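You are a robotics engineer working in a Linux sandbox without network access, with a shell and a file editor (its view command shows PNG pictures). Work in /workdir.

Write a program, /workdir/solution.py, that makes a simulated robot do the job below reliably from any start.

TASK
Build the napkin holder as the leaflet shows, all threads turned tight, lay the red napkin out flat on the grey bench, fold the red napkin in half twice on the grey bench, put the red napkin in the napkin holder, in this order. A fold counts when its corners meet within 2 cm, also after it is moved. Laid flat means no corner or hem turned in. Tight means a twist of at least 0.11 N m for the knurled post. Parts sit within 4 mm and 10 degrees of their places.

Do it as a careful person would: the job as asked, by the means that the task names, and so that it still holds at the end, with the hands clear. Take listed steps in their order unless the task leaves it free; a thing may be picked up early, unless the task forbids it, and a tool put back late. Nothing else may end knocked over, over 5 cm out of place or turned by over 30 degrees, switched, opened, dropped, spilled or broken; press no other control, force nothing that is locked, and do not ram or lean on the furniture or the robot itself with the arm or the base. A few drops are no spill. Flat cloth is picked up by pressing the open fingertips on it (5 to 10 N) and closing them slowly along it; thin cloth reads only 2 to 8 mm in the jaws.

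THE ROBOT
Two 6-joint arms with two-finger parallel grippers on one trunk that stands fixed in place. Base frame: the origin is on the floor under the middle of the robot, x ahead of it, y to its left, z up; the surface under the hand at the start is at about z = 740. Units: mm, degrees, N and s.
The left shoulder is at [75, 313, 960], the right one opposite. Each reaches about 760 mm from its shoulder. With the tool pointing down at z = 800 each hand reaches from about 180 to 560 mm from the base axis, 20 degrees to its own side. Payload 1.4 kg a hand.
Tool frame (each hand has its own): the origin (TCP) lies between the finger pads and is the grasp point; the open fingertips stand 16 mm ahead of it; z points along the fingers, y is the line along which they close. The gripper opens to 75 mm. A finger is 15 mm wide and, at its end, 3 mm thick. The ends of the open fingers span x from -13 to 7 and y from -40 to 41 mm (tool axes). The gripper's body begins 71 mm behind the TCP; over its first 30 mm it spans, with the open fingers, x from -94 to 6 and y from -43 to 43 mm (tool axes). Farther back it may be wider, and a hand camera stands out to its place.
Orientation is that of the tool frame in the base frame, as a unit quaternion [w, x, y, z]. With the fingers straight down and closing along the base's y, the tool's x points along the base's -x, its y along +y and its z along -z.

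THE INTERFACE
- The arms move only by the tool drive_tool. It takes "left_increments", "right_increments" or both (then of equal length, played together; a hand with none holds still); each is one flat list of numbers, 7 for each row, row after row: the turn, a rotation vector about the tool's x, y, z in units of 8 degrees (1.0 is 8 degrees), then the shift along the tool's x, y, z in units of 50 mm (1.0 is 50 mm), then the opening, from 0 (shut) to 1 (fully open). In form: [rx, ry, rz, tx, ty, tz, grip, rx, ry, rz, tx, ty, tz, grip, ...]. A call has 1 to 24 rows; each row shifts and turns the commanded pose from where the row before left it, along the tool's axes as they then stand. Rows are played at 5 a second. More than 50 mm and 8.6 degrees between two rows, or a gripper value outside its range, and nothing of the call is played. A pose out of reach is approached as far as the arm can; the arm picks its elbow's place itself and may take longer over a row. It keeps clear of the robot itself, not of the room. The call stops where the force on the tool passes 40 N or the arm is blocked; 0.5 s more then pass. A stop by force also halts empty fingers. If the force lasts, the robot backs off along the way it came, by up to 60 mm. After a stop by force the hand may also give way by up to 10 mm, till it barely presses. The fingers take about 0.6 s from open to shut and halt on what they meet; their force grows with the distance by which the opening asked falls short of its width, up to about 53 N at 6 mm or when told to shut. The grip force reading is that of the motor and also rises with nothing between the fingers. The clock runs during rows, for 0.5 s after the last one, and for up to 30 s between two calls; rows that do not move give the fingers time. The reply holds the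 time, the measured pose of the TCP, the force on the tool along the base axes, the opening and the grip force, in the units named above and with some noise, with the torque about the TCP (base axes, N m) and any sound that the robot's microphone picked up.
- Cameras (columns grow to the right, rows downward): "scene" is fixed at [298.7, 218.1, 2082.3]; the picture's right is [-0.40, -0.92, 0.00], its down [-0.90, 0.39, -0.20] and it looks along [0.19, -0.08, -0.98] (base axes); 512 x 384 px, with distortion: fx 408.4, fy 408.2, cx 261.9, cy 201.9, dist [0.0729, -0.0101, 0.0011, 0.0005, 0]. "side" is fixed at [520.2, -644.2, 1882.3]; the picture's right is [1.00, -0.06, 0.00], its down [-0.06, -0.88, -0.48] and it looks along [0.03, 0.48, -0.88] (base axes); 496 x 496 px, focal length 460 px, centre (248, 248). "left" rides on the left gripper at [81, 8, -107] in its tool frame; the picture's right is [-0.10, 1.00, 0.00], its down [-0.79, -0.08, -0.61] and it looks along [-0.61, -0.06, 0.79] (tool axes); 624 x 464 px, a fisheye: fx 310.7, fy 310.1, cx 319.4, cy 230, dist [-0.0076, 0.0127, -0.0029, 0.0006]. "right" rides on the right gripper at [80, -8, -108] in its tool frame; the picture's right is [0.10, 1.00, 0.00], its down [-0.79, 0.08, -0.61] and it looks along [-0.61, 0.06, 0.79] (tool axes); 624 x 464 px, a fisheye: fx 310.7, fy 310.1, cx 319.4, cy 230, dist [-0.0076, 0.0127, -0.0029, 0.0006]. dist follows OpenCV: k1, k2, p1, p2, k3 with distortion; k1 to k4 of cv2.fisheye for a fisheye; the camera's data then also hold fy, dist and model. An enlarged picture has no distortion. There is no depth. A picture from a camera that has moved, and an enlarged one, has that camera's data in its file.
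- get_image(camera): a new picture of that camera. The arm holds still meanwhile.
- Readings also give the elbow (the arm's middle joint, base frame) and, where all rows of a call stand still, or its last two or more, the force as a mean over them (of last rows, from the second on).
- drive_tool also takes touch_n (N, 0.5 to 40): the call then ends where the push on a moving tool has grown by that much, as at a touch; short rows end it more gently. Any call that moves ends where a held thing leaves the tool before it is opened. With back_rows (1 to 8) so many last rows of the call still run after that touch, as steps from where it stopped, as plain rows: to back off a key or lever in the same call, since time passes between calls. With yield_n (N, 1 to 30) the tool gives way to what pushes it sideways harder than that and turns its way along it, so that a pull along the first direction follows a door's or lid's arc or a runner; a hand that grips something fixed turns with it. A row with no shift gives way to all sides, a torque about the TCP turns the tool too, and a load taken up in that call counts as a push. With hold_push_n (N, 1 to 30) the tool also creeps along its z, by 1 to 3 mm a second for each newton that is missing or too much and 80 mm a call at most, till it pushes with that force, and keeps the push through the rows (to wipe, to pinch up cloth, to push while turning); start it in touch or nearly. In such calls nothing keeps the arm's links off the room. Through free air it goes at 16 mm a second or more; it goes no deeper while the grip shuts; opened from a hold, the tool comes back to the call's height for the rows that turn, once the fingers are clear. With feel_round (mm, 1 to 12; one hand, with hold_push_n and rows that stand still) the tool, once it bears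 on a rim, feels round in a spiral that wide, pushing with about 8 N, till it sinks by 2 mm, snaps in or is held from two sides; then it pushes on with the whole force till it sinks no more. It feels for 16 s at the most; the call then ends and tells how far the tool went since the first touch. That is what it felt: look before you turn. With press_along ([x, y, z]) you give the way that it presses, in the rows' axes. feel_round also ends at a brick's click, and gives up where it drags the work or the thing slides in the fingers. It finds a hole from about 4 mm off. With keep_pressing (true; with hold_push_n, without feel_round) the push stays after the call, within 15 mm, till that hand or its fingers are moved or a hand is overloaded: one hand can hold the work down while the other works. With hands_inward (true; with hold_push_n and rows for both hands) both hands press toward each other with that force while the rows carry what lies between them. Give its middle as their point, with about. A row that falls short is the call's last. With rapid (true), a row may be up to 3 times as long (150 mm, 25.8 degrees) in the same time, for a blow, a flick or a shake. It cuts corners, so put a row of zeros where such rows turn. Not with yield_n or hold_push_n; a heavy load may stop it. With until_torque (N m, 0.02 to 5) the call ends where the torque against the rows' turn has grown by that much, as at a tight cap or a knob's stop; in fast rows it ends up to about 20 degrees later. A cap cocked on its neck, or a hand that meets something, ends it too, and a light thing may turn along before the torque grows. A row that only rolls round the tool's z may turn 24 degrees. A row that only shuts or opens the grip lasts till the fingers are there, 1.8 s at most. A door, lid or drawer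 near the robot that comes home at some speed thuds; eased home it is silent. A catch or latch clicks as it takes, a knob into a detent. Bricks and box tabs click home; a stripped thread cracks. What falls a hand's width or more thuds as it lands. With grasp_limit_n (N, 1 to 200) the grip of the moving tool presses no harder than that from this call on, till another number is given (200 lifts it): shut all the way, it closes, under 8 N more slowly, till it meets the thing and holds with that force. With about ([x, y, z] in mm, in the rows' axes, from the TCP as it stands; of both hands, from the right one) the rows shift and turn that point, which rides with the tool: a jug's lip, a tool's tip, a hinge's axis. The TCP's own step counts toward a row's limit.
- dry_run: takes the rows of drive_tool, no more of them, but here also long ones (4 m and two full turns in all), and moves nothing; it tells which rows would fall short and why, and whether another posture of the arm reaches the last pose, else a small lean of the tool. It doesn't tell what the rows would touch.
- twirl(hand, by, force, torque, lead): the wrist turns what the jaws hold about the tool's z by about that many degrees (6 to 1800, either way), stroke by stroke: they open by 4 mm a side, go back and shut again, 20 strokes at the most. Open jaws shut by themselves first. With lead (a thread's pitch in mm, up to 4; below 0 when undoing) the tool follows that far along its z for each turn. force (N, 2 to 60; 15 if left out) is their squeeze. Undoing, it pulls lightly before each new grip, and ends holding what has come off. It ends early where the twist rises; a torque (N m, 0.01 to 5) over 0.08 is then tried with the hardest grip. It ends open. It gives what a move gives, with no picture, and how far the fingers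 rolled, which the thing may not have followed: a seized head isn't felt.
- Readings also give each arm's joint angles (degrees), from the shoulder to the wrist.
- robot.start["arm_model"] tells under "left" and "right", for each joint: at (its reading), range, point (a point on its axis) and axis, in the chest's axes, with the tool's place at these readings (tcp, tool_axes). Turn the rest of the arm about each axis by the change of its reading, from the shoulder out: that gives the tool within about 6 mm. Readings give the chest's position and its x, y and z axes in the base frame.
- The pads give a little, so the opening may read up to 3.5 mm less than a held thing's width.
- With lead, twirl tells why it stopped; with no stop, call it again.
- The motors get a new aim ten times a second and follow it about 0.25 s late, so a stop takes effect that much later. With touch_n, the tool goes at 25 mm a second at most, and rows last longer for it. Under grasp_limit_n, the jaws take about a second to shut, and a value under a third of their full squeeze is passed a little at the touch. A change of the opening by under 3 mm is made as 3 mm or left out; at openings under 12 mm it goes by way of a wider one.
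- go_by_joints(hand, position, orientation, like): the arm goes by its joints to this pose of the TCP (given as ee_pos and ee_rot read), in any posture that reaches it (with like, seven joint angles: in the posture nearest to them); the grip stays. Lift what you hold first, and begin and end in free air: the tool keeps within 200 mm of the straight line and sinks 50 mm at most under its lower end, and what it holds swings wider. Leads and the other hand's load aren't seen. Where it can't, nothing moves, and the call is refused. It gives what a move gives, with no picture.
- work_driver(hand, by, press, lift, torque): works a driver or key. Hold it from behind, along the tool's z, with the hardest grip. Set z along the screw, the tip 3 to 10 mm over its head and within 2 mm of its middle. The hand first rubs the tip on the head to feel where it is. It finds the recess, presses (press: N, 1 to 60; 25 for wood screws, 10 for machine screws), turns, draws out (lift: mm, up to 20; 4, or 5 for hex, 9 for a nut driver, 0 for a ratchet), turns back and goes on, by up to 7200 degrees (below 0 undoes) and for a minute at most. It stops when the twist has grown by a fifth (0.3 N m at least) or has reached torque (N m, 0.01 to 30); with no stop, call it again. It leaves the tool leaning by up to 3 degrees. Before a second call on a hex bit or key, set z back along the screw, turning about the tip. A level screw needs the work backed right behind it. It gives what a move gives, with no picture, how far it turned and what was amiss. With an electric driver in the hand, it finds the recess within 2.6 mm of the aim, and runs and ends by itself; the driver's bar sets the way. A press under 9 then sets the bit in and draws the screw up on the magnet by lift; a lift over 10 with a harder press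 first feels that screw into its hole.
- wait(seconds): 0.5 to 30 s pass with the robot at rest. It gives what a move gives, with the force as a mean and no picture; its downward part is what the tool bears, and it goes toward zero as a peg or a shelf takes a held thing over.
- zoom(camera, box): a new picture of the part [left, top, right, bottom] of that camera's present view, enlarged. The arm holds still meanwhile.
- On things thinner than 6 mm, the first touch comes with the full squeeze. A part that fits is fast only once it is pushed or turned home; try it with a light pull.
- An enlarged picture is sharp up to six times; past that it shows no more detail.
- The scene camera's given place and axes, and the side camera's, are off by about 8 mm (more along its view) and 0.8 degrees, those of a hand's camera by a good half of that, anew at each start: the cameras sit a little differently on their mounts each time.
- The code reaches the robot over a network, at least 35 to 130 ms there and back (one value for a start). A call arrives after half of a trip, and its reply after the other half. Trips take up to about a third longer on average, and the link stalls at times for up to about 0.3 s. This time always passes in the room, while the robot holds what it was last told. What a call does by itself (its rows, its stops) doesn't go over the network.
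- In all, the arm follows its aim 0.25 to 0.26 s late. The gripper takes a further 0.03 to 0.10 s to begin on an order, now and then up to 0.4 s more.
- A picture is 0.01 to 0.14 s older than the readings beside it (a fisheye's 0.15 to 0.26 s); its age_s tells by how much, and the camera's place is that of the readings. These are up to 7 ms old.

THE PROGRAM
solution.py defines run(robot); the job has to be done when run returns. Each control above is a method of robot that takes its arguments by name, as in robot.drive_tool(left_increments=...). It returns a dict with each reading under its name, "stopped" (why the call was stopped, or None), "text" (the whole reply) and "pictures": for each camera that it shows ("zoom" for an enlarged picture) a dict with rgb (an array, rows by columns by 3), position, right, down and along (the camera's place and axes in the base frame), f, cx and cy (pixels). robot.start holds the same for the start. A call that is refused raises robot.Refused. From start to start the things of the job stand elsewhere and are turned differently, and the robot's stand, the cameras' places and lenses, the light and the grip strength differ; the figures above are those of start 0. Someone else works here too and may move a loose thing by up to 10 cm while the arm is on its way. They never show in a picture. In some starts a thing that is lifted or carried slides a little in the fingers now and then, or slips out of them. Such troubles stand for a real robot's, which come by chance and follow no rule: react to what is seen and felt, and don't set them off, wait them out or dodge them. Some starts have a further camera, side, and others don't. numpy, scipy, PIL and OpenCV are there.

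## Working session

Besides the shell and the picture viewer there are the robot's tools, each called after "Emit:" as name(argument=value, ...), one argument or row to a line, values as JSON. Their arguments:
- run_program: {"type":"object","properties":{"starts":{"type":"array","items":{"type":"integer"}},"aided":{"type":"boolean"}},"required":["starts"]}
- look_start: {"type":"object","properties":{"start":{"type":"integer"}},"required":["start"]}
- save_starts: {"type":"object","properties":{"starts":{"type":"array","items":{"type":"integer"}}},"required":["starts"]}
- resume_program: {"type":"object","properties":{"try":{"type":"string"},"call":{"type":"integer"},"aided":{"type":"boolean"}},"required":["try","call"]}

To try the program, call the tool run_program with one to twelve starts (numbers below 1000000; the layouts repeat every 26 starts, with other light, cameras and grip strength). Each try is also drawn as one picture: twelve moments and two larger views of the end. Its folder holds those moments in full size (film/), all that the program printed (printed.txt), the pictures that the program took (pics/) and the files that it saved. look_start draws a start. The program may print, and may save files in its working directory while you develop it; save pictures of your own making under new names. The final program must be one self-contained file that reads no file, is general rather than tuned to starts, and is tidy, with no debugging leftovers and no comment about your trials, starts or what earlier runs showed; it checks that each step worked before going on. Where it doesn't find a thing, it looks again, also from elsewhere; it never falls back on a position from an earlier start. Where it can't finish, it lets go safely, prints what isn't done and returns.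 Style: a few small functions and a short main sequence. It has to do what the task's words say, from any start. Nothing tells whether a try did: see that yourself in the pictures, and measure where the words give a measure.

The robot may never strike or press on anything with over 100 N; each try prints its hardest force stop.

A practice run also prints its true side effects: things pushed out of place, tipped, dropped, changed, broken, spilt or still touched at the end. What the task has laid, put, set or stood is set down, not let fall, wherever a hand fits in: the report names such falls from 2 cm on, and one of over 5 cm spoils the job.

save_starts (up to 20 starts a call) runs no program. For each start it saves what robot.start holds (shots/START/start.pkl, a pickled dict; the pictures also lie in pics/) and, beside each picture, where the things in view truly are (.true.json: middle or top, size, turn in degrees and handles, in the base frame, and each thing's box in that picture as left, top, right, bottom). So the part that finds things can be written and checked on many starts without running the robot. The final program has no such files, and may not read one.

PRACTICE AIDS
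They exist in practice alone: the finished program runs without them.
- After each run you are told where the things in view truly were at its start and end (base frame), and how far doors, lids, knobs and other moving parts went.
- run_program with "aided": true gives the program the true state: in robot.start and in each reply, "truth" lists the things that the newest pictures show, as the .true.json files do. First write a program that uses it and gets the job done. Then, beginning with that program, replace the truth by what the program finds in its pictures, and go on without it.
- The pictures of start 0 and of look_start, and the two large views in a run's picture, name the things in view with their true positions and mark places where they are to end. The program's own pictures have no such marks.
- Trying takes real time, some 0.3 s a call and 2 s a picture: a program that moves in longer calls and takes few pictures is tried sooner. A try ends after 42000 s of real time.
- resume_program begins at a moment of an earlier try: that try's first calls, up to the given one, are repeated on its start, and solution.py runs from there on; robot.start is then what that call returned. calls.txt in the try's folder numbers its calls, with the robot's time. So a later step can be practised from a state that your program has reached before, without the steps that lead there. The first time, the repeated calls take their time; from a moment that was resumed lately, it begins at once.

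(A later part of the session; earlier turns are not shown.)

Emit:
resume_program(
  try="090_start3",
  call=109,
  aided=true,
)

```text
start 3: the program ran to its end; ended at 247 s after 41 calls; force stops 0; side effects: none; picture: runs/106_start3/film.png
truly, at the start (base frame, mm): napkin holder middle [508.0, -368.0, 752.0], turned 42.0 degrees; name plate middle [340.0, 391.0, 769.0], turned -103.0 degrees; wire rail middle [527.0, 383.0, 778.0], turned -103.0 degrees; knurled post middle [647.0, 407.0, 751.0], turned 43.0 degrees; wire rail middle [510.0, 315.0, 778.0], turned -103.0 degrees; knurled post middle [386.0, 378.0, 760.0], turned -58.0 degrees; red napkin middle [506.0, -6.0, 759.0], its own corners [[539.0, 16.0, 741.0], [593.0, -76.0, 742.0], [491.0, -103.0, 741.0], [377.0, 105.0, 741.0]], 24% lying open; grey bench top [648.0, -20.0, 740.0], turned -90.0 degrees; napkin holder top [508.0, -368.0, 752.0], turned 42.0 degrees; rail board middle [465.0, 361.0, 755.0], turned -103.0 degrees
truly, at the end (base frame, mm): napkin holder middle [508.0, -368.0, 752.0], turned 42.0 degrees; name plate middle [340.0, 391.0, 769.0], turned -103.0 degrees; wire rail middle [527.0, 383.0, 778.0], turned -103.0 degrees; knurled post middle [647.0, 407.0, 751.0], turned 43.0 degrees; wire rail middle [510.0, 315.0, 778.0], turned -103.0 degrees; knurled post middle [386.0, 378.0, 760.0], turned -58.0 degrees; red napkin middle [397.0, -5.0, 743.0], its own corners [[496.0, -106.0, 741.0], [479.0, -82.0, 741.0], [471.0, -86.0, 741.0], [483.0, -103.0, 742.0]], 28% lying open; grey bench top [648.0, -20.0, 740.0], turned -90.0 degrees; napkin holder top [508.0, -368.0, 752.0], turned 42.0 degrees; rail board middle [465.0, 361.0, 755.0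], turned -103.0 degrees
((20, 72, False, 7, 6), (14, 72, False, 7, 6))
start [[198, -84, -1], [-178, -101, -1], [-184, -99, 4], [192, -85, -1]] 20
  p0 [3.4, 3.4] [[172, -80, -1], [-144, -97, -1], [-149, -96, 2], [159, -82, -1]]
  hang [[241, -101, 16], [225, -73, 20], [213, -73, 21], [256, -95, 22]]
  down 32 [[173, -108, -1], [156, -83, -1], [149, -87, -1], [159, -104, 0]]
  laid 32 [[174, -107, -1], [157, -83, -1], [149, -87, -1], [161, -104, 0]]
```

Emit:
resume_program(
  try="090_start2",
  call=106,
  aided=true,
)

```text
start 2: the program ran to its end; ended at 247 s after 41 calls; force stops 0; side effects: none; picture: runs/107_start2/film.png
truly, at the start (base frame, mm): napkin holder middle [501.0, -301.0, 752.0], turned -152.0 degrees; name plate middle [334.0, 392.0, 769.0], turned -69.0 degrees; wire rail middle [491.0, 491.0, 778.0], turned -69.0 degrees; knurled post middle [388.0, 492.0, 757.0], turned -115.0 degrees; wire rail middle [517.0, 426.0, 778.0], turned -69.0 degrees; knurled post middle [673.0, 387.0, 751.0], turned 4.0 degrees; red napkin middle [492.0, 147.0, 760.0], its own corners [[519.0, 202.0, 741.0], [597.0, 111.0, 741.0], [521.0, 47.0, 741.0], [347.0, 227.0, 741.0]], 24% lying open; grey bench top [648.0, 80.0, 740.0], turned -90.0 degrees; napkin holder top [501.0, -301.0, 752.0], turned -152.0 degrees; rail board middle [453.0, 439.0, 755.0], turned -69.0 degrees
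truly, at the end (base frame, mm): napkin holder middle [501.0, -301.0, 752.0], turned -152.0 degrees; name plate middle [334.0, 392.0, 769.0], turned -69.0 degrees; wire rail middle [491.0, 491.0, 778.0], turned -69.0 degrees; knurled post middle [388.0, 492.0, 757.0], turned -115.0 degrees; wire rail middle [517.0, 426.0, 778.0], turned -69.0 degrees; knurled post middle [673.0, 387.0, 751.0], turned 4.0 degrees; red napkin middle [407.0, 17.0, 743.0], its own corners [[512.0, 98.0, 741.0], [495.0, 102.0, 742.0], [493.0, 103.0, 743.0], [491.0, 107.0, 741.0]], 27% lying open; grey bench top [648.0, 80.0, 740.0], turned -90.0 degrees; napkin holder top [501.0, -301.0, 752.0], turned -152.0 degrees; rail board middle [453.0, 439.0, 755.0], turned -69.0 degrees
((20, 72, False, 7, 6), (14, 72, False, 7, 6))
start [[-189, 96, -1], [187, 91, -1], [186, 90, 0], [-185, 97, -1]] 22
  p0 [3.4, 3.9] [[-156, 100, -1], [155, 88, -1], [153, 87, 0], [-151, 102, 0]]
  hang [[236, 101, 17], [263, 103, 39], [279, 108, 48], [223, 98, 34]]
  down 22 [[183, 84, -1], [167, 88, 0], [165, 89, 1], [163, 93, -1]]
  laid 23 [[184, 84, -1], [167, 88, 0], [165, 89, 1], [163, 93, -1]]
```

```bash
cd /workdir/dev && rm -f ../a.png && S=380 ../py seq.py "106_start3 107_start2" p0l p0r f2@ t@; grep -E "pinched|after|seen|plan" ../runs/106_start3/log.txt ../runs/107_start2/log.txt | cut -c9-200
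```

```text
106_start3/log.txt:   plan 20 [('left', [412.0, 111.0], 96, [27, 35, 40]), ('right', [424.0, -52.0], -84, [27, 34, 39])] [317.   0. 742.]
106_start3/log.txt:   seen left [-2 -1] 0.9603672 0.868896484375
106_start3/log.txt:   seen right [-1  5] 0.90304506 0.87554931640625
106_start3/log.txt:   pinched 1.5 [('left', 3.4), ('right', 3.4)]
106_start3/log.txt:   after left -2.4
106_start3/log.txt:   after right 4.8
107_start2/log.txt:   plan 22 [('left', [480.0, 144.0], -130, [27, 34, 40]), ('right', [375.0, 20.0], -130, [27, 34, 39])] [317.  20. 742.]
107_start2/log.txt:   seen left [ 3 -1] 0.98287004 0.864990234375
107_start2/log.txt:   seen right [4 6] 0.9690739 0.9423828125
107_start2/log.txt:   pinched 1.5 [('left', 3.4), ('right', 3.9)]
107_start2/log.txt:   after left 3.8
107_start2/log.txt:   after right 2.2
```

View /workdir/a.png

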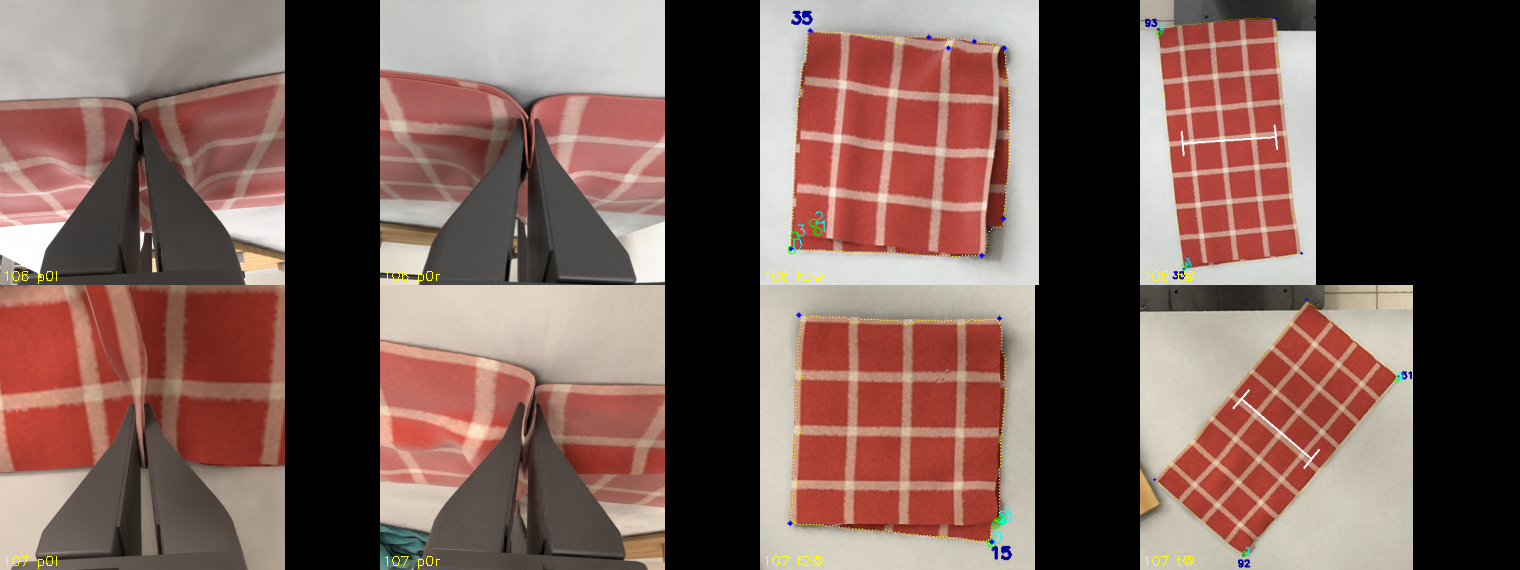

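```bash
cd /workdir && cat > dev/f2tab.py <<'EOF'
import glob,re,sys,numpy as np
for f in sorted(sum((glob.glob(f'/workdir/runs/{r}_start*/log.txt') for r in sys.argv[1].split()),[])):
    L=open(f).read().split('\n'); after={}; wid=''
    for i,l in enumerate(L):
        m=re.match(r'\s*after (\w+) (\S+)',l)
        if m: after[m[1][0]]=float(m[2])
        if l.strip().startswith('lift'): wid=l[l.rfind('['):]
        m=re.match(rf'({sys.argv[2]})\w* open',l)
        if m and i+1<len(L) and 'laid' in L[i+1] and '[[' in L[i+1]:
            c=np.array(eval(L[i+1][L[i+1].find('[['):])); g=max(np.linalg.norm(a-b) for a in c for b in c)
            print(f[14:25],l.split()[0],wid,after,'gap %d'%g,'x',c[:,0]-c[:,0].min(),'y',np.abs(c[:,1])-np.abs(c[:,1]).min(),'z',c[:,2],'at',c[:,0].min(),np.abs(c[:,1]).min())
EOF
python3 dev/f2tab.py "07? 08? 09? 10?" f2
```

```text
074_start3/ f2 [1.7, 2.7] {'l': 1.1, 'r': 12.7} gap 45 x [32 23 25  0] y [ 0 17 35 32] z [ 1  0 -1  0] at 165 35
090_start16 f2_2 [3.5, 4.0] {'l': -2.4, 'r': -1.0} gap 104 x [103  27   0  80] y [31  0 15 28] z [ 3 -1 -1 -1] at 74 100
090_start16 f2_8 [1.8, 2.6] {'l': 3.3, 'r': 4.1} gap 25 x [24  0 21 25] y [4 6 6 0] z [-1  0  2  1] at 117 111
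090_start2/ f2_2 [2.6, 2.9] {'l': 3.4, 'r': -2.9} gap 30 x [28 28  3  0] y [ 0  0 14 12] z [-1  0 -1 -1] at 157 98
090_start2/ f2_8 [3.1, 2.1] {'l': 4.5, 'r': -3.9} gap 30 x [23  0 18 24] y [15 18  1  0] z [-1 -1 -1  0] at 160 115
090_start24 f2_3 [3.1, 2.5] {'l': -0.8, 'r': 0.4} gap 30 x [30 29  0 10] y [ 8  0  7 16] z [-1 -1 -1  2] at 153 85
090_start3/ f2_2 [3.4, 3.1] {'l': -0.1, 'r': 2.8} gap 24 x [23  7  0  9] y [2 7 9 0] z [ 0 -1 -1  1] at 147 103
090_start3/ f2_9 [3.4, 2.7] {'l': -1.0, 'r': -1.1} gap 17 x [17  6  0  4] y [6 0 4 4] z [-1 -1 -1  1] at 167 108
090_start9/ f2_6 [2.5, 2.8] {'l': 1.4, 'r': 4.2} gap 39 x [ 0  6 31  6] y [25  3  0 20] z [ 1  6 -1  4] at 141 104
106_start3/ f2  {'l': -2.4, 'r': 4.8} gap 32 x [25  8  0 12] y [24  0  4 21] z [-1 -1 -1  0] at 149 83
107_start2/ f2  {'l': 3.8, 'r': 2.2} gap 22 x [21  4  2  0] y [0 4 5 9] z [-1  0  1 -1] at 163 84
```

```bash
cd /workdir; cat tests/outback.py; cat tests/ob3.py
```

```text
DEPTH = 46
BACK_PULL = Pull([(-70, 350, 0), (-70, 330, 0)], [], [(-35, 315, 0), (10, 280, 0), (70, 220, 0), (125, 158, 0), (142, 138, 5), (108, 138, 10), (72, 116, 15), (42, 86, 15), (20, 54, 15), (5, 27, 10), (0, 8, 5)], 60)
LAY_PULL = Pull([(135, 165, 5), (135, 138, 5)], [], [(105, 124, 10), (72, 103, 15), (44, 77, 15), (22, 49, 15), (7, 25, 10), (0, 8, 5)], 60)
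def end_pinches(frame, size, inward=None, sides=(18, 18), opening=58):
    if inward is None: inward = frame[:2, 1] * np.sign(frame[0, 1])
    k = np.abs(inward @ frame[:2, :2]).argmax(); inward = frame[:2, k] * np.sign(inward @ frame[:2, k]); hem = at(frame)[:2] - size[k] / 2 * inward
    return [Pinch(hem + s * (size[1 - k] / 2 - side) * square_to(inward) + DEPTH * inward, inward, opening=opening, edge=True) for s, side in zip((1, -1), sides)]
def back_drape(room, pinches, pull=None):
    middle = free_place(room, (NAPKIN / 2 + 50, NAPKIN / 2), heading(room.bench[:, 0]), (370, 0))
    return Drape(room, [[p] for p in pinches], pinches[0].closing, middle @ shift(DEPTH - NAPKIN / 4), pull or BACK_PULL).plan()
def plan_turn(room, cloth):
    start = cloth.rectangle()[0]
    start = flat_pose(*at(start)[:2], heading(start[:, 0] * np.sign(start[0, 0])), CLOTH_Z)
    best = (np.inf, None)
    for by in (60, -60, 75, -75, 90, -90):
        end = free_place(room, (NAPKIN / 2, NAPKIN), heading(room.bench[:, 0]) + by, (460, 20))
        fold = back_drape(room, end_pinches(end, (NAPKIN / 2, NAPKIN)))
        slide = Slide(room, start, end, (np.sign(by) * 55, 100)).plan()
        print("   turn", by, at(end), slide.cost, fold.cost)
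        best = min(best, (slide.cost / 2 + fold.cost, slide), key=lambda choice: choice[0])
    return best[1]
def where(d, name, cams=()):
    snap(d.room, name, cams) if cams else d.room.rig.robot.get_image(camera='scene')
    tips = np.array([carry(h.pose, FINGERTIPS) for h in d.room.rig.hands])
    say(' ', name, offs(d, tcs(d.room)), offs(d, tips), [h.width for h in d.room.rig.hands])
def play_back(d, c):
    rig = d.room.rig; first = 8
    d.shifts = pinch_up(d.room, c, {hand: (path[0], d.grips[hand][1]) for hand, path in d.paths(0, 1).items()})
    snap(d.room, 'pinch', ['left', 'right']); say('  pinch', carry(inv(d.start), tcs(d.room)).round().astype(int).tolist(), [h.width for h in rig.hands])
    sweep(rig, d.paths(1, 8), 40); rig.update(rig.robot.wait(seconds=0.5)); where(d, 'hang', ['side', 'right'])
    if d.pull is BACK_PULL:
        first = 13; sweep(rig, d.paths(8, 13), 35); where(d, 'far', ['side', 'right'])
        tc = carry(inv(d.end), tcs(d.room)); low = tc[np.argsort(tc[:, 2])[:2]].mean(0); by = low[0] + DEPTH + 3
        d.stops[13:] = d.stops[13:] + np.linspace(0.3, 3, len(d.stops) - 13).clip(0, 1)[:, None, None] * (pose(by * d.end[:3, 0]) - np.eye(4))
    sweep(rig, d.paths(first, -2), 25); where(d, 'down', ['side', 'right'])
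    parting = d.pull.parting; shares = np.linspace(0, 1, 2 + parting // 15)[1:]
    rig.drive({hand: [(blend(*path[:2], share), share * parting) for share in shares] for hand, path in d.paths(-3).items()}); where(d, 'open', ['right'])
    rig.drive({hand: [(blend(*path[1:], share), parting) for share in (0.4, 1)] for hand, path in d.paths(-3).items()})
BR = {'slow': ([(25,335),(70,315),(125,280),(210,220),(270,158)], 30, False),
      'mid': ([(45,335),(90,318),(135,290),(180,252),(225,205),(268,155)], 46, False),
      'rapid': ([(0,333),(70,318),(160,270),(240,205),(285,150)], 0, True)}
def goto(d, pts, step, rapid=False):
    keep_ = d.stops; d.stops = np.array([keep_[0]] * 3 + [d.end @ shift(x, 0, z) for x, z in pts]); P = d.paths(3); d.stops = keep_
    rig = d.room.rig
    return rig.drive({h: [(t, 0) for t in p] for h, p in P.items()}, rapid=True) if rapid else sweep(rig, P, step)
def lows(d, name):
    d.room.rig.robot.get_image(camera='scene'); tc = carry(inv(d.end), tcs(d.room)); low = tc[[0, 3]]
    return f'{name} {low.round().astype(int).tolist()} {norm(low[0] - low[1]):.0f}'
@guard
def run(robot):
    room, _ = restore(robot, '091_start2', 108); relink(room); rig = room.rig
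    c = look(room, 't'); tag[0] = 'f2'
    d = back_drape(room, end_pinches(*c.rectangle())); mark(c, d)
    d.shifts = pinch_up(room, c, {hand: (path[0], d.grips[hand][1]) for hand, path in d.paths(0, 1).items()})
    sweep(rig, d.paths(1, 6), 40); x0 = 268 - d.end[0, 3]; checkpoint(room, 'hang', d)
    for k, name in enumerate(['slow', 'mid', 'rapid'] * 3):
        goto(d, [(x0, 362)], 25); out = [lows(d, 'up')]
        for i in range(3 if k < 2 else 1):
            rig.update(rig.robot.wait(seconds=0.8 if k < 2 else 2.4)); out.append(lows(d, 'w'))
        if k < 2: snap(room, f'hang{k}', ['side', 'right'])
        goto(d, [(x0, 345)], 10); pts, step, rapid = BR[name]
        e = goto(d, [(x0 + x, z) for x, z in pts], step, rapid); snap(room, f'far{k}', ['right', 'left'])
        say(name, e, *out[-4 if k < 2 else -1:], '|', lows(d, 'laid'), [h.width for h in rig.hands])
        goto(d, [(x0 + 130, 280), (x0 + 40, 335)], 40)
```

```bash
cd /workdir; for r in 092 093 094 095 096 098 099 100 101 102; do echo "== $r"; cat runs/${r}_start*/printed.txt | cut -c1-190 | head -11; done
```

```text
== 092
{'depth': 40, 'opening': 46, 'tilt': 1.5, 'press': 8, 'pace': 5, 'still': 0}
EXC Mishap('the right hand is blocked') ['run:2609', 'run:2763', 'lab_pinch:2744', 'travel:783']
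== 093
{'depth': 40, 'opening': 46, 'tilt': 1.5, 'press': 8, 'pace': 5, 'still': 0}
   p 0 46.3 [3, 4, 3] [[-7, -1, -1], [-8, 0, 2]]
   p 1 36.1 [5, 5, 3] [[-9, 0, -1], [-7, 0, 2]]
   p 2 25.2 [7, 6, 3] [[-1, 1, -1], [2, 1, -1]]
   p 3 20.0 [8, 6, 3] [[3, 2, -2], [8, 4, -1]]
   p 4 6.2 [10, 7, 3] [[13, 4, -2], [14, 4, -2]]
   p 5 1.6 [-6, -1, 43] [[-26, -2, -1], [-7, 1, 33]]
== 094
{'depth': 54, 'opening': 60, 'tilt': 0, 'press': 12, 'pace': 5, 'still': 1}
   p 0 60.3 [1, 2, 2] [[-13, -4, -1], [-14, -3, 0]]
   p 1 49.4 [4, 3, 2] [[-15, -2, -1], [-16, 0, -1]]
   p 2 33.5 [11, 6, 2] [[2, 3, 0], [0, 2, -1]]
   p 3 20.0 [17, 7, 2] [[14, 6, 0], [13, 4, -1]]
   p 4 5.7 [24, 6, 2] [[24, 8, 2], [24, 14, 11]]
   p 5 2.3 [25, 2, 42] [[26, 2, 38], [26, 9, 47]]
== 095
{'depth': 66, 'opening': 57, 'tilt': 0.5, 'press': 7, 'pace': 5, 'still': 0}
   p 0 57.5 [4, 5, 3] [[-26, 3, -2], [-26, 4, -2]]
   p 1 46.5 [3, 7, 3] [[-21, 4, -2], [-21, 5, -1]]
   p 2 30.9 [4, 7, 3] [[-13, 5, -2], [-13, 6, -1]]
   p 3 16.4 [4, 8, 3] [[-4, 6, -2], [-4, 7, -1]]
   p 4 6.0 [6, 9, 3] [[-2, 9, -2], [-2, 10, -1]]
   p 5 2.1 [-4, 2, 41] [[-26, 10, 29], [-11, 10, 24]]
== 096
  start [[324, -90, -1], [-51, -87, -1], [-50, -86, 0], [320, -92, -1]]
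  pinch [[316, -80, -1], [-5, -77, 0], [-4, -78, 4], [312, -82, -1]] [2.6, 9.1]
  hang [[-116, 85, -34], [-120, 61, 215], [-76, -78, 327], [-63, -42, -1]] [[-73, 75, 330], [-71, -70, 330]] [2.6, 9.1]
  far [[-134, 98, -29], [59, -10, 48], [134, -82, 133], [-87, -51, -1]] [[137, 73, 138], [140, -71, 135]] [2.6, 9.1]
  down [[-131, 102, -27], [48, 17, 1], [-49, -82, 26], [-88, -51, -1]] [[-41, 75, 39], [-46, -70, 28]] [2.6, 9.1]
  open [[-132, 102, -27], [48, 17, 1], [-76, -75, -2], [-89, -50, -1]] [[-47, 75, 32], [-58, -71, 8]] [13.5, 13.0]
f2 200 [216. 224.] [[-130, 104, -26], [48, 17, 1], [-85, -72, -1], [-89, -50, -1]] 141
== 098
  start [[334, -90, -1], [-41, -87, -1], [-40, -86, 0], [330, -92, -1]]
  pinch [[327, -81, -1], [-1, -75, 0], [0, -78, 11], [323, -84, -1]] [2.6, 2.6]
  hang [[-67, -3, -1], [-73, -74, 318], [-74, -77, 329], [-56, -22, -1]] [[-71, 69, 328], [-70, -69, 327]] [2.6, 2.6]
  far [[-95, -13, -1], [139, -77, 133], [138, -80, 144], [-49, -18, -1]] [[140, 70, 140], [142, -69, 141]] [2.6, 2.6]
  down [[-95, -14, -1], [-23, -76, 1], [-24, -80, 12], [-49, -18, -1]] [[-25, 69, 11], [-22, -67, 8]] [2.6, 2.6]
  open [[-110, -24, -5], [-42, -78, -1], [-43, -81, 6], [-63, -17, -1]] [[-44, 63, 12], [-33, -63, 12]] [60.3, 60.3]
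f2 90 [213. 237.] [[-111, -24, -6], [-45, -78, -1], [-43, -82, 5], [-64, -17, -1]] 141
== 099
EXC AttributeError("'Pinch' object has no attribute '__dict__'") ['run:2621', 'run:2769', 'checkpoint:2568', 'reducer_override:2562']
== 100
slow None up [[-86, 51, -1], [-49, -32, 21]] 93 w [[-85, 54, -1], [-51, -32, 21]] 95 w [[-85, 54, -1], [-51, -32, 21]] 95 w [[-85, 54, -1], [-51, -32, 21]] 95 | laid [[-93, 23, -1], [-10, -2
mid None up [[-113, 65, -15], [-79, -32, 27]] 111 w [[-112, 70, -14], [-43, -24, 28]] 124 w [[-112, 70, -14], [-53, -27, 27]] 121 w [[-112, 70, -14], [-51, -27, 27]] 122 | laid [[-79, 79, 2]
rapid None w [[-119, 59, -16], [-53, -28, 23]] 116 | laid [[-99, 38, -1], [-19, -15, -1]] 96 [2.6, 1.8]
slow None w [[-112, 59, -17], [-58, -26, 25]] 109 | laid [[-102, 42, -1], [-23, -1, -1]] 90 [2.6, 1.8]
mid None w [[-112, 60, -16], [-61, -23, 25]] 106 | laid [[-92, 36, -1], [-13, 2, -1]] 86 [2.6, 1.8]
rapid None w [[-113, 58, -18], [-59, -26, 24]] 108 | laid [[-100, 42, -1], [-22, -15, -1]] 97 [2.6, 1.8]
slow None w [[-112, 58, -16], [-61, -25, 26]] 106 | laid [[-99, 42, -1], [-23, 0, -1]] 87 [2.6, 1.8]
mid None w [[-112, 58, -17], [-62, -24, 25]] 105 | laid [[-95, 35, -1], [-15, -1, -1]] 88 [2.6, 1.8]
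rapid None w [[-112, 58, -16], [-56, -32, 26]] 114 | laid [[-91, 34, -1], [-15, -17, -1]] 92 [2.6, 1.8]
== 101
{'depth': 46, 'opening': 58, 'side': 26}
a0 [58.2, 58.0] [-22, -67, 6] [[-31, -89, -1], [-30, -89, 3]] b0 [8.6, 2.1] [2, -62, 7] [[1, -73, 8], [2, -87, 1]]
a1 [58.0, 57.5] [-20, -65, 7] [[-26, -73, 11], [-33, -92, 10]] b1 [3.9, 8.1] [6, -62, 7] [[4, -56, 12], [4, -84, 14]]
a2 [57.7, 57.5] [-18, -64, 7] [[-11, -61, 9], [-23, -88, 17]] b2 [2.9, 2.1] [3, -62, 7] [[3, -53, 16], [4, -79, 18]]
a3 [57.5, 57.5] [-17, -66, 7] [[-19, -57, 12], [-33, -83, 14]] b3 [2.9, 2.3] [5, -62, 7] [[4, -66, 26], [2, -82, 39]]
a4 [57.5, 57.5] [-20, -67, 7] [[-36, -59, 6], [-39, -79, 13]] b4 [3.4, 3.4] [7, -63, 7] [[7, -54, 4], [7, -72, 11]]
a5 [58.0, 58.0] [-20, -68, 7] [[-25, -52, 0], [-30, -75, 6]] b5 [2.3, 3.9] [7, -63, 7] [[7, -52, 1], [7, -70, 4]]
== 102
{'depth': 67, 'opening': 75, 'side': 26}
a0 [74.6, 74.9] [-30, -66, 7] [[-48, -93, -1], [-49, -92, -1]] b0 [4.9, 2.6] [4, -59, 6] [[5, -77, 1], [4, -79, 7]]
a1 [74.4, 74.9] [-25, -64, 7] [[-28, -83, 8], [-32, -82, 12]] b1 [8.6, 4.9] [2, -62, 7] [[3, -73, 13], [1, -76, 17]]
a2 [74.6, 74.6] [-24, -63, 8] [[-23, -76, -1], [-32, -82, 9]] b2 [8.1, 4.7] [0, -63, 7] [[1, -74, 12], [-1, -78, 17]]
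a3 [74.9, 74.9] [-27, -64, 7] [[-40, -77, 0], [-43, -82, 3]] b3 [4.4, 8.3] [0, -64, 7] [[-3, -76, 3], [-3, -79, 1]]
a4 [74.4, 74.9] [-27, -66, 7] [[-28, -72, 1], [-30, -78, 1]] b4 [2.1, 5.7] [5, -63, 7] [[5, -68, 9], [4, -75, 9]]
a5 [74.9, 74.4] [-24, -65, 8] [[-25, -65, 1], [-29, -72, 4]] b5 [2.1, 4.7] [4, -63, 7] [[4, -59, 5], [2, -68, 7]]
```

```bash
cd /workdir && ls runs/105_start2/*.png | tr '\n' ' '; rm -f a.png; python3 - <<'EOF'
from PIL import Image
ims=[Image.open(f'/workdir/runs/{p}.png').convert('RGB') for p in ['106_start3/p0r','105_start2/p0','105_start2/p4','107_start2/p0l']]
print([i.size for i in ims])
W=Image.new('RGB',(4*380,640))
for k,i in enumerate(ims):
    w,h=i.size; c=i.crop((int(w*.36),int(h*.3),int(w*.66),int(h*.8))).resize((380,640),Image.LANCZOS); W.paste(c,(380*k,0))
W.save('/workdir/a.png')
EOF
```

```text
runs/105_start2/film.png runs/105_start2/p0.png runs/105_start2/p1.png runs/105_start2/p2.png runs/105_start2/p3.png runs/105_start2/p4.png runs/105_start2/p5.png runs/105_start2/t.png [(624, 624), (624, 624), (624, 624), (624, 624)]
```

View /workdir/a.png

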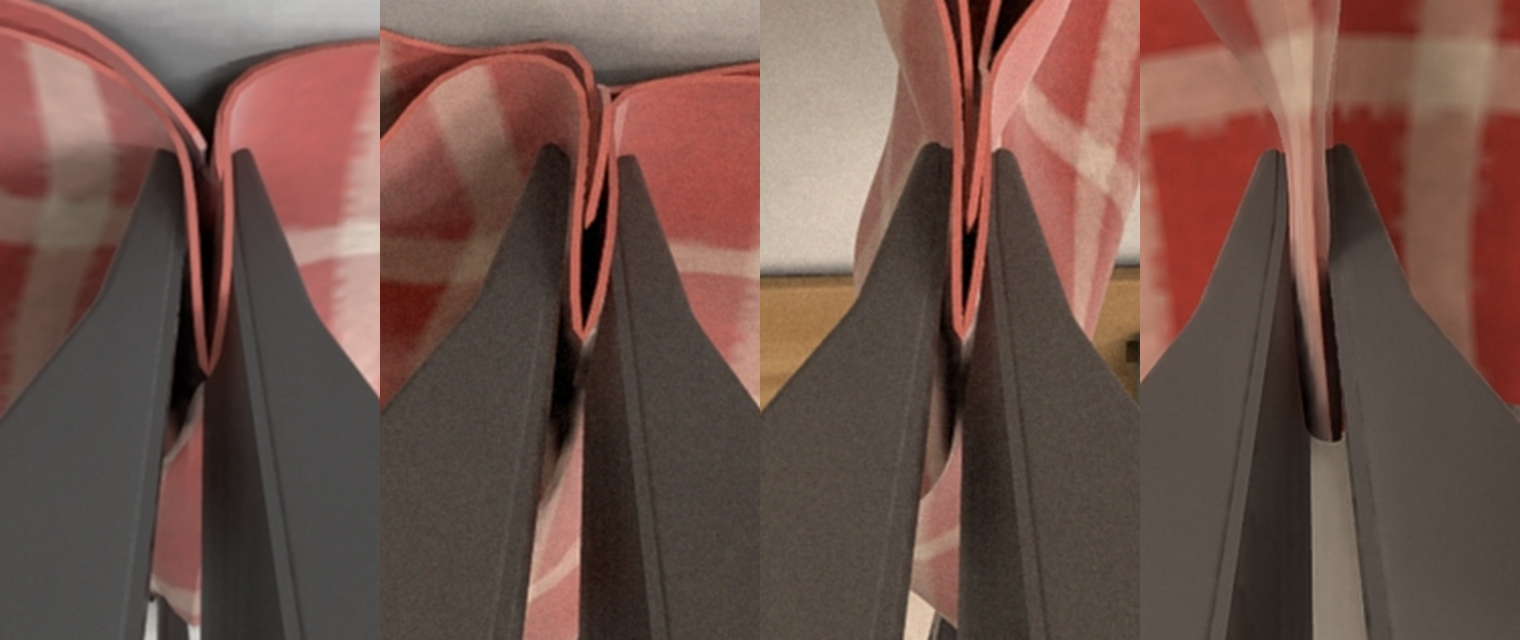

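```bash
cd /workdir
grep -h "checkpoint" runs/107_start2/log.txt runs/106_start3/log.txt
cat > tests/c1.py <<'EOF'
def edge_view(room, h, name):
    v = h.picture(); z = room.rig.zoom(v, carry(h.pose, box((0,), (-48, 48), (-25, 50)))); keep(z, name)
def last_ck(run, name):
    import re
    return int(re.findall(rf'checkpoint {name}: call (\d+)', open(f'/workdir/runs/{run}/log.txt').read())[-1])
def rel(tc, frame):
    p = carry(inv(frame), tc)[:, :2]; return f'gap {pair_gaps(tc)[-1]} ' + str((p - p.min(0)).round().astype(int).tolist()) + f' at {p.min(0).round()}'
@guard
def run(robot):
    src = {2: '107_start2', 3: '106_start3'}[start_no()]
    room, _ = restore(robot, src, last_ck(src, 'f2')); relink(room); rig = room.rig
    c = look(room, 'f2'); frame = c.rectangle()[0]; side = np.sign(c.tc.mean(0)[1] - c.centre[1])
    inward = max([*frame[:2, :2].T, *-frame[:2, :2].T], key=lambda way: way[1] * side)
    start = flat_pose(*at(frame)[:2], heading(inward), CLOTH_Z); say('f2', rel(c.tc, start))
    s = min((Slide(room, start, flat_pose(400, 0, 0, CLOTH_Z), (x, y)).plan() for x, y in ((65, 65), (65, -65), (-65, 65), (-65, -65))), key=lambda s: s.cost); say('slide', s.cost)
    s.play(c)
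    for k in range(2):
        c = look(room, f'c{k}'); tag[0] = f's{k}'
        d = fold_drape(room, edge_pinches(c, X[:2])); mark(c, d); say('start', rel(c.tc, d.start), round(d.cost))
        d.shifts = pinch_up(room, c, {hand: (path[0], d.grips[hand][1]) for hand, path in d.paths(0, 1).items()})
        for h in rig.hands: edge_view(room, h, f'p{k}{h.name[0]}')
        sweep(rig, d.paths(1, 7), 40); rig.update(rig.robot.wait(seconds=1.0)); sweep(rig, d.paths(7, 8), 15); landing = 8 + len(d.pull.swing)
        for h in rig.hands: edge_view(room, h, f'h{k}{h.name[0]}')
        rig.robot.get_image(camera='scene'); say('  hang', offs(d, tcs(room)), [h.width for h in rig.hands])
        rig.drive({hand: [(tool, 0) for tool in path] for hand, path in d.paths(8, landing).items()}, rapid=True); sweep(rig, d.paths(landing, -2), 14)
        rig.robot.get_image(camera='scene'); say('  down', rel(tcs(room), d.end))
        parting = d.pull.parting; shares = np.linspace(0, 1, 2 + parting // 15)[1:]
        rig.drive({hand: [(blend(*path[:2], share), share * parting) for share in shares] + [(blend(*path[1:], share), parting) for share in (0, 0.4, 1)] for hand, path in d.paths(-3).items()})
    c = look(room, 'c2'); say('  laid', rel(c.tc, d.end))
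EOF
python3 build.py tests/cloth_common.py tests/c1.py
```

```text
[checkpoint t: call 108]
[checkpoint f2: call 147]
[checkpoint t: call 111]
[checkpoint f2: call 150]
```

Emit:
resume_program(
  try="107_start2",
  call=147,
  aided=true,
)

```text
start 2: the program ran to its end; ended at 361 s after 73 calls; force stops 2, the hardest at 40 N; side effects: napkin on the floor; picture: runs/108_start2/film.png
truly, at the start (base frame, mm): napkin holder middle [501.0, -301.0, 752.0], turned -152.0 degrees; name plate middle [334.0, 392.0, 769.0], turned -69.0 degrees; wire rail middle [491.0, 491.0, 778.0], turned -69.0 degrees; knurled post middle [388.0, 492.0, 757.0], turned -115.0 degrees; wire rail middle [517.0, 426.0, 778.0], turned -69.0 degrees; knurled post middle [673.0, 387.0, 751.0], turned 4.0 degrees; red napkin middle [492.0, 147.0, 760.0], its own corners [[519.0, 202.0, 741.0], [597.0, 111.0, 741.0], [521.0, 47.0, 741.0], [347.0, 227.0, 741.0]], 24% lying open; grey bench top [648.0, 80.0, 740.0], turned -90.0 degrees; napkin holder top [501.0, -301.0, 752.0], turned -152.0 degrees; rail board middle [453.0, 439.0, 755.0], turned -69.0 degrees
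truly, at the end (base frame, mm): napkin holder middle [501.0, -301.0, 752.0], turned -152.0 degrees; name plate middle [334.0, 393.0, 769.0], turned -69.0 degrees; wire rail middle [491.0, 491.0, 778.0], turned -69.0 degrees; knurled post middle [388.0, 492.0, 757.0], turned -115.0 degrees; wire rail middle [517.0, 426.0, 778.0], turned -69.0 degrees; knurled post middle [673.0, 387.0, 751.0], turned 4.0 degrees; red napkin middle [216.0, 515.0, 9.0], its own corners [[175.0, 509.0, 40.0], [233.0, 417.0, 10.0], [113.0, 396.0, 1.0], [130.0, 632.0, 1.0]], 29% lying open; grey bench top [648.0, 80.0, 740.0], turned -90.0 degrees; napkin holder top [501.0, -301.0, 752.0], turned -152.0 degrees; rail board middle [453.0, 439.0, 755.0], turned -69.0 degrees
f2 gap 23 [[0, 0], [3, 17], [4, 19], [8, 21]] at [  89. -102.]
slide 18.385121008755767
start gap 23 [[0, 0], [4, 17], [4, 18], [9, 21]] at [165. -98.] 21
  hang [[250, -87, 32], [261, -71, 33], [264, -49, 40], [246, -55, 12]] [2.6, 3.9]
  down gap 37 [[0, 0], [3, 14], [1, 36], [22, 30]] at [ 134. -108.]
start gap 37 [[2, 0], [3, 14], [0, 34], [21, 31]] at [ 155. -103.] 20
  hang [[254, -85, 52], [265, -75, 55], [263, -56, 56], [257, -37, 19]] [2.6, 3.6]
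  down gap 58 [[0, 0], [3, 9], [4, 26], [38, 44]] at [124. -99.]
EXC Mishap('the napkin is not in sight') ['look:2671', 'find_napkin:2095', '__init__:2047', 'require:31']
```

Emit:
resume_program(
  try="106_start3",
  call=150,
  aided=true,
)

```text
start 3: the program ran to its end; ended at 374 s after 80 calls; force stops 0; side effects: none; picture: runs/109_start3/film.png
truly, at the start (base frame, mm): napkin holder middle [508.0, -368.0, 752.0], turned 42.0 degrees; name plate middle [340.0, 391.0, 769.0], turned -103.0 degrees; wire rail middle [527.0, 383.0, 778.0], turned -103.0 degrees; knurled post middle [647.0, 407.0, 751.0], turned 43.0 degrees; wire rail middle [510.0, 315.0, 778.0], turned -103.0 degrees; knurled post middle [386.0, 378.0, 760.0], turned -58.0 degrees; red napkin middle [506.0, -6.0, 759.0], its own corners [[539.0, 16.0, 741.0], [593.0, -76.0, 742.0], [491.0, -103.0, 741.0], [377.0, 105.0, 741.0]], 24% lying open; grey bench top [648.0, -20.0, 740.0], turned -90.0 degrees; napkin holder top [508.0, -368.0, 752.0], turned 42.0 degrees; rail board middle [465.0, 361.0, 755.0], turned -103.0 degrees
truly, at the end (base frame, mm): napkin holder middle [508.0, -368.0, 752.0], turned 42.0 degrees; name plate middle [340.0, 391.0, 769.0], turned -103.0 degrees; wire rail middle [527.0, 383.0, 778.0], turned -103.0 degrees; knurled post middle [647.0, 407.0, 751.0], turned 43.0 degrees; wire rail middle [510.0, 315.0, 778.0], turned -103.0 degrees; knurled post middle [386.0, 378.0, 760.0], turned -58.0 degrees; red napkin middle [386.0, -19.0, 748.0], its own corners [[465.0, 110.0, 741.0], [506.0, -3.0, 741.0], [516.0, -58.0, 741.0], [468.0, 95.0, 741.0]], 32% lying open; grey bench top [648.0, -20.0, 740.0], turned -90.0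 degrees; napkin holder top [508.0, -368.0, 752.0], turned 42.0 degrees; rail board middle [465.0, 361.0, 755.0], turned -103.0 degrees
f2 gap 32 [[23, 26], [0, 8], [4, 0], [21, 13]] at [74. 76.]
slide 14.741023656689794
start gap 31 [[23, 26], [0, 7], [6, 0], [20, 13]] at [147.  81.] 20
  hang [[209, 97, 50], [260, 5, -1], [251, -6, -1], [230, 97, 56]] [3.7, 3.4]
  down gap 104 [[0, 94], [32, 15], [45, 0], [1, 86]] at [142.  10.]
start gap 107 [[0, 98], [31, 15], [43, 0], [1, 90]] at [163.  10.] 20
  hang [[239, 109, 50], [246, -20, -1], [233, -55, -1], [251, 97, 51]] [3.7, 4.4]
  down gap 179 [[0, 170], [46, 57], [55, 0], [3, 156]] at [141. -60.]
  laid gap 176 [[0, 168], [41, 55], [51, 0], [3, 153]] at [143. -59.]
```

```bash
cd /workdir/dev && rm -f ../a.png && S=255 ../py seq.py "108_start2 109_start3" c0@ p0l p0r h0l h0r c1@; grep -E "stopped|pinched" ../runs/108_start2/log.txt | cut -c1-160
```

```text
   [168 stopped] stopped in row 4 (left hand): the held thing left the tool; the commanded pose is now the measured one
   pinched 1.5 [('left', 2.9), ('right', 4.2)]
   [199 stopped] stopped in row 3 (right hand): the force on the tool passed its limit at 40 N (the readings are from after the stop); the commanded pose is now
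   [200 stopped] stopped in row 3 (left hand): the force on the tool passed its limit at 40 N (the readings are from after the stop); the commanded pose is now 
   pinched 1.5 [('left', 2.6), ('right', 3.6)]
```

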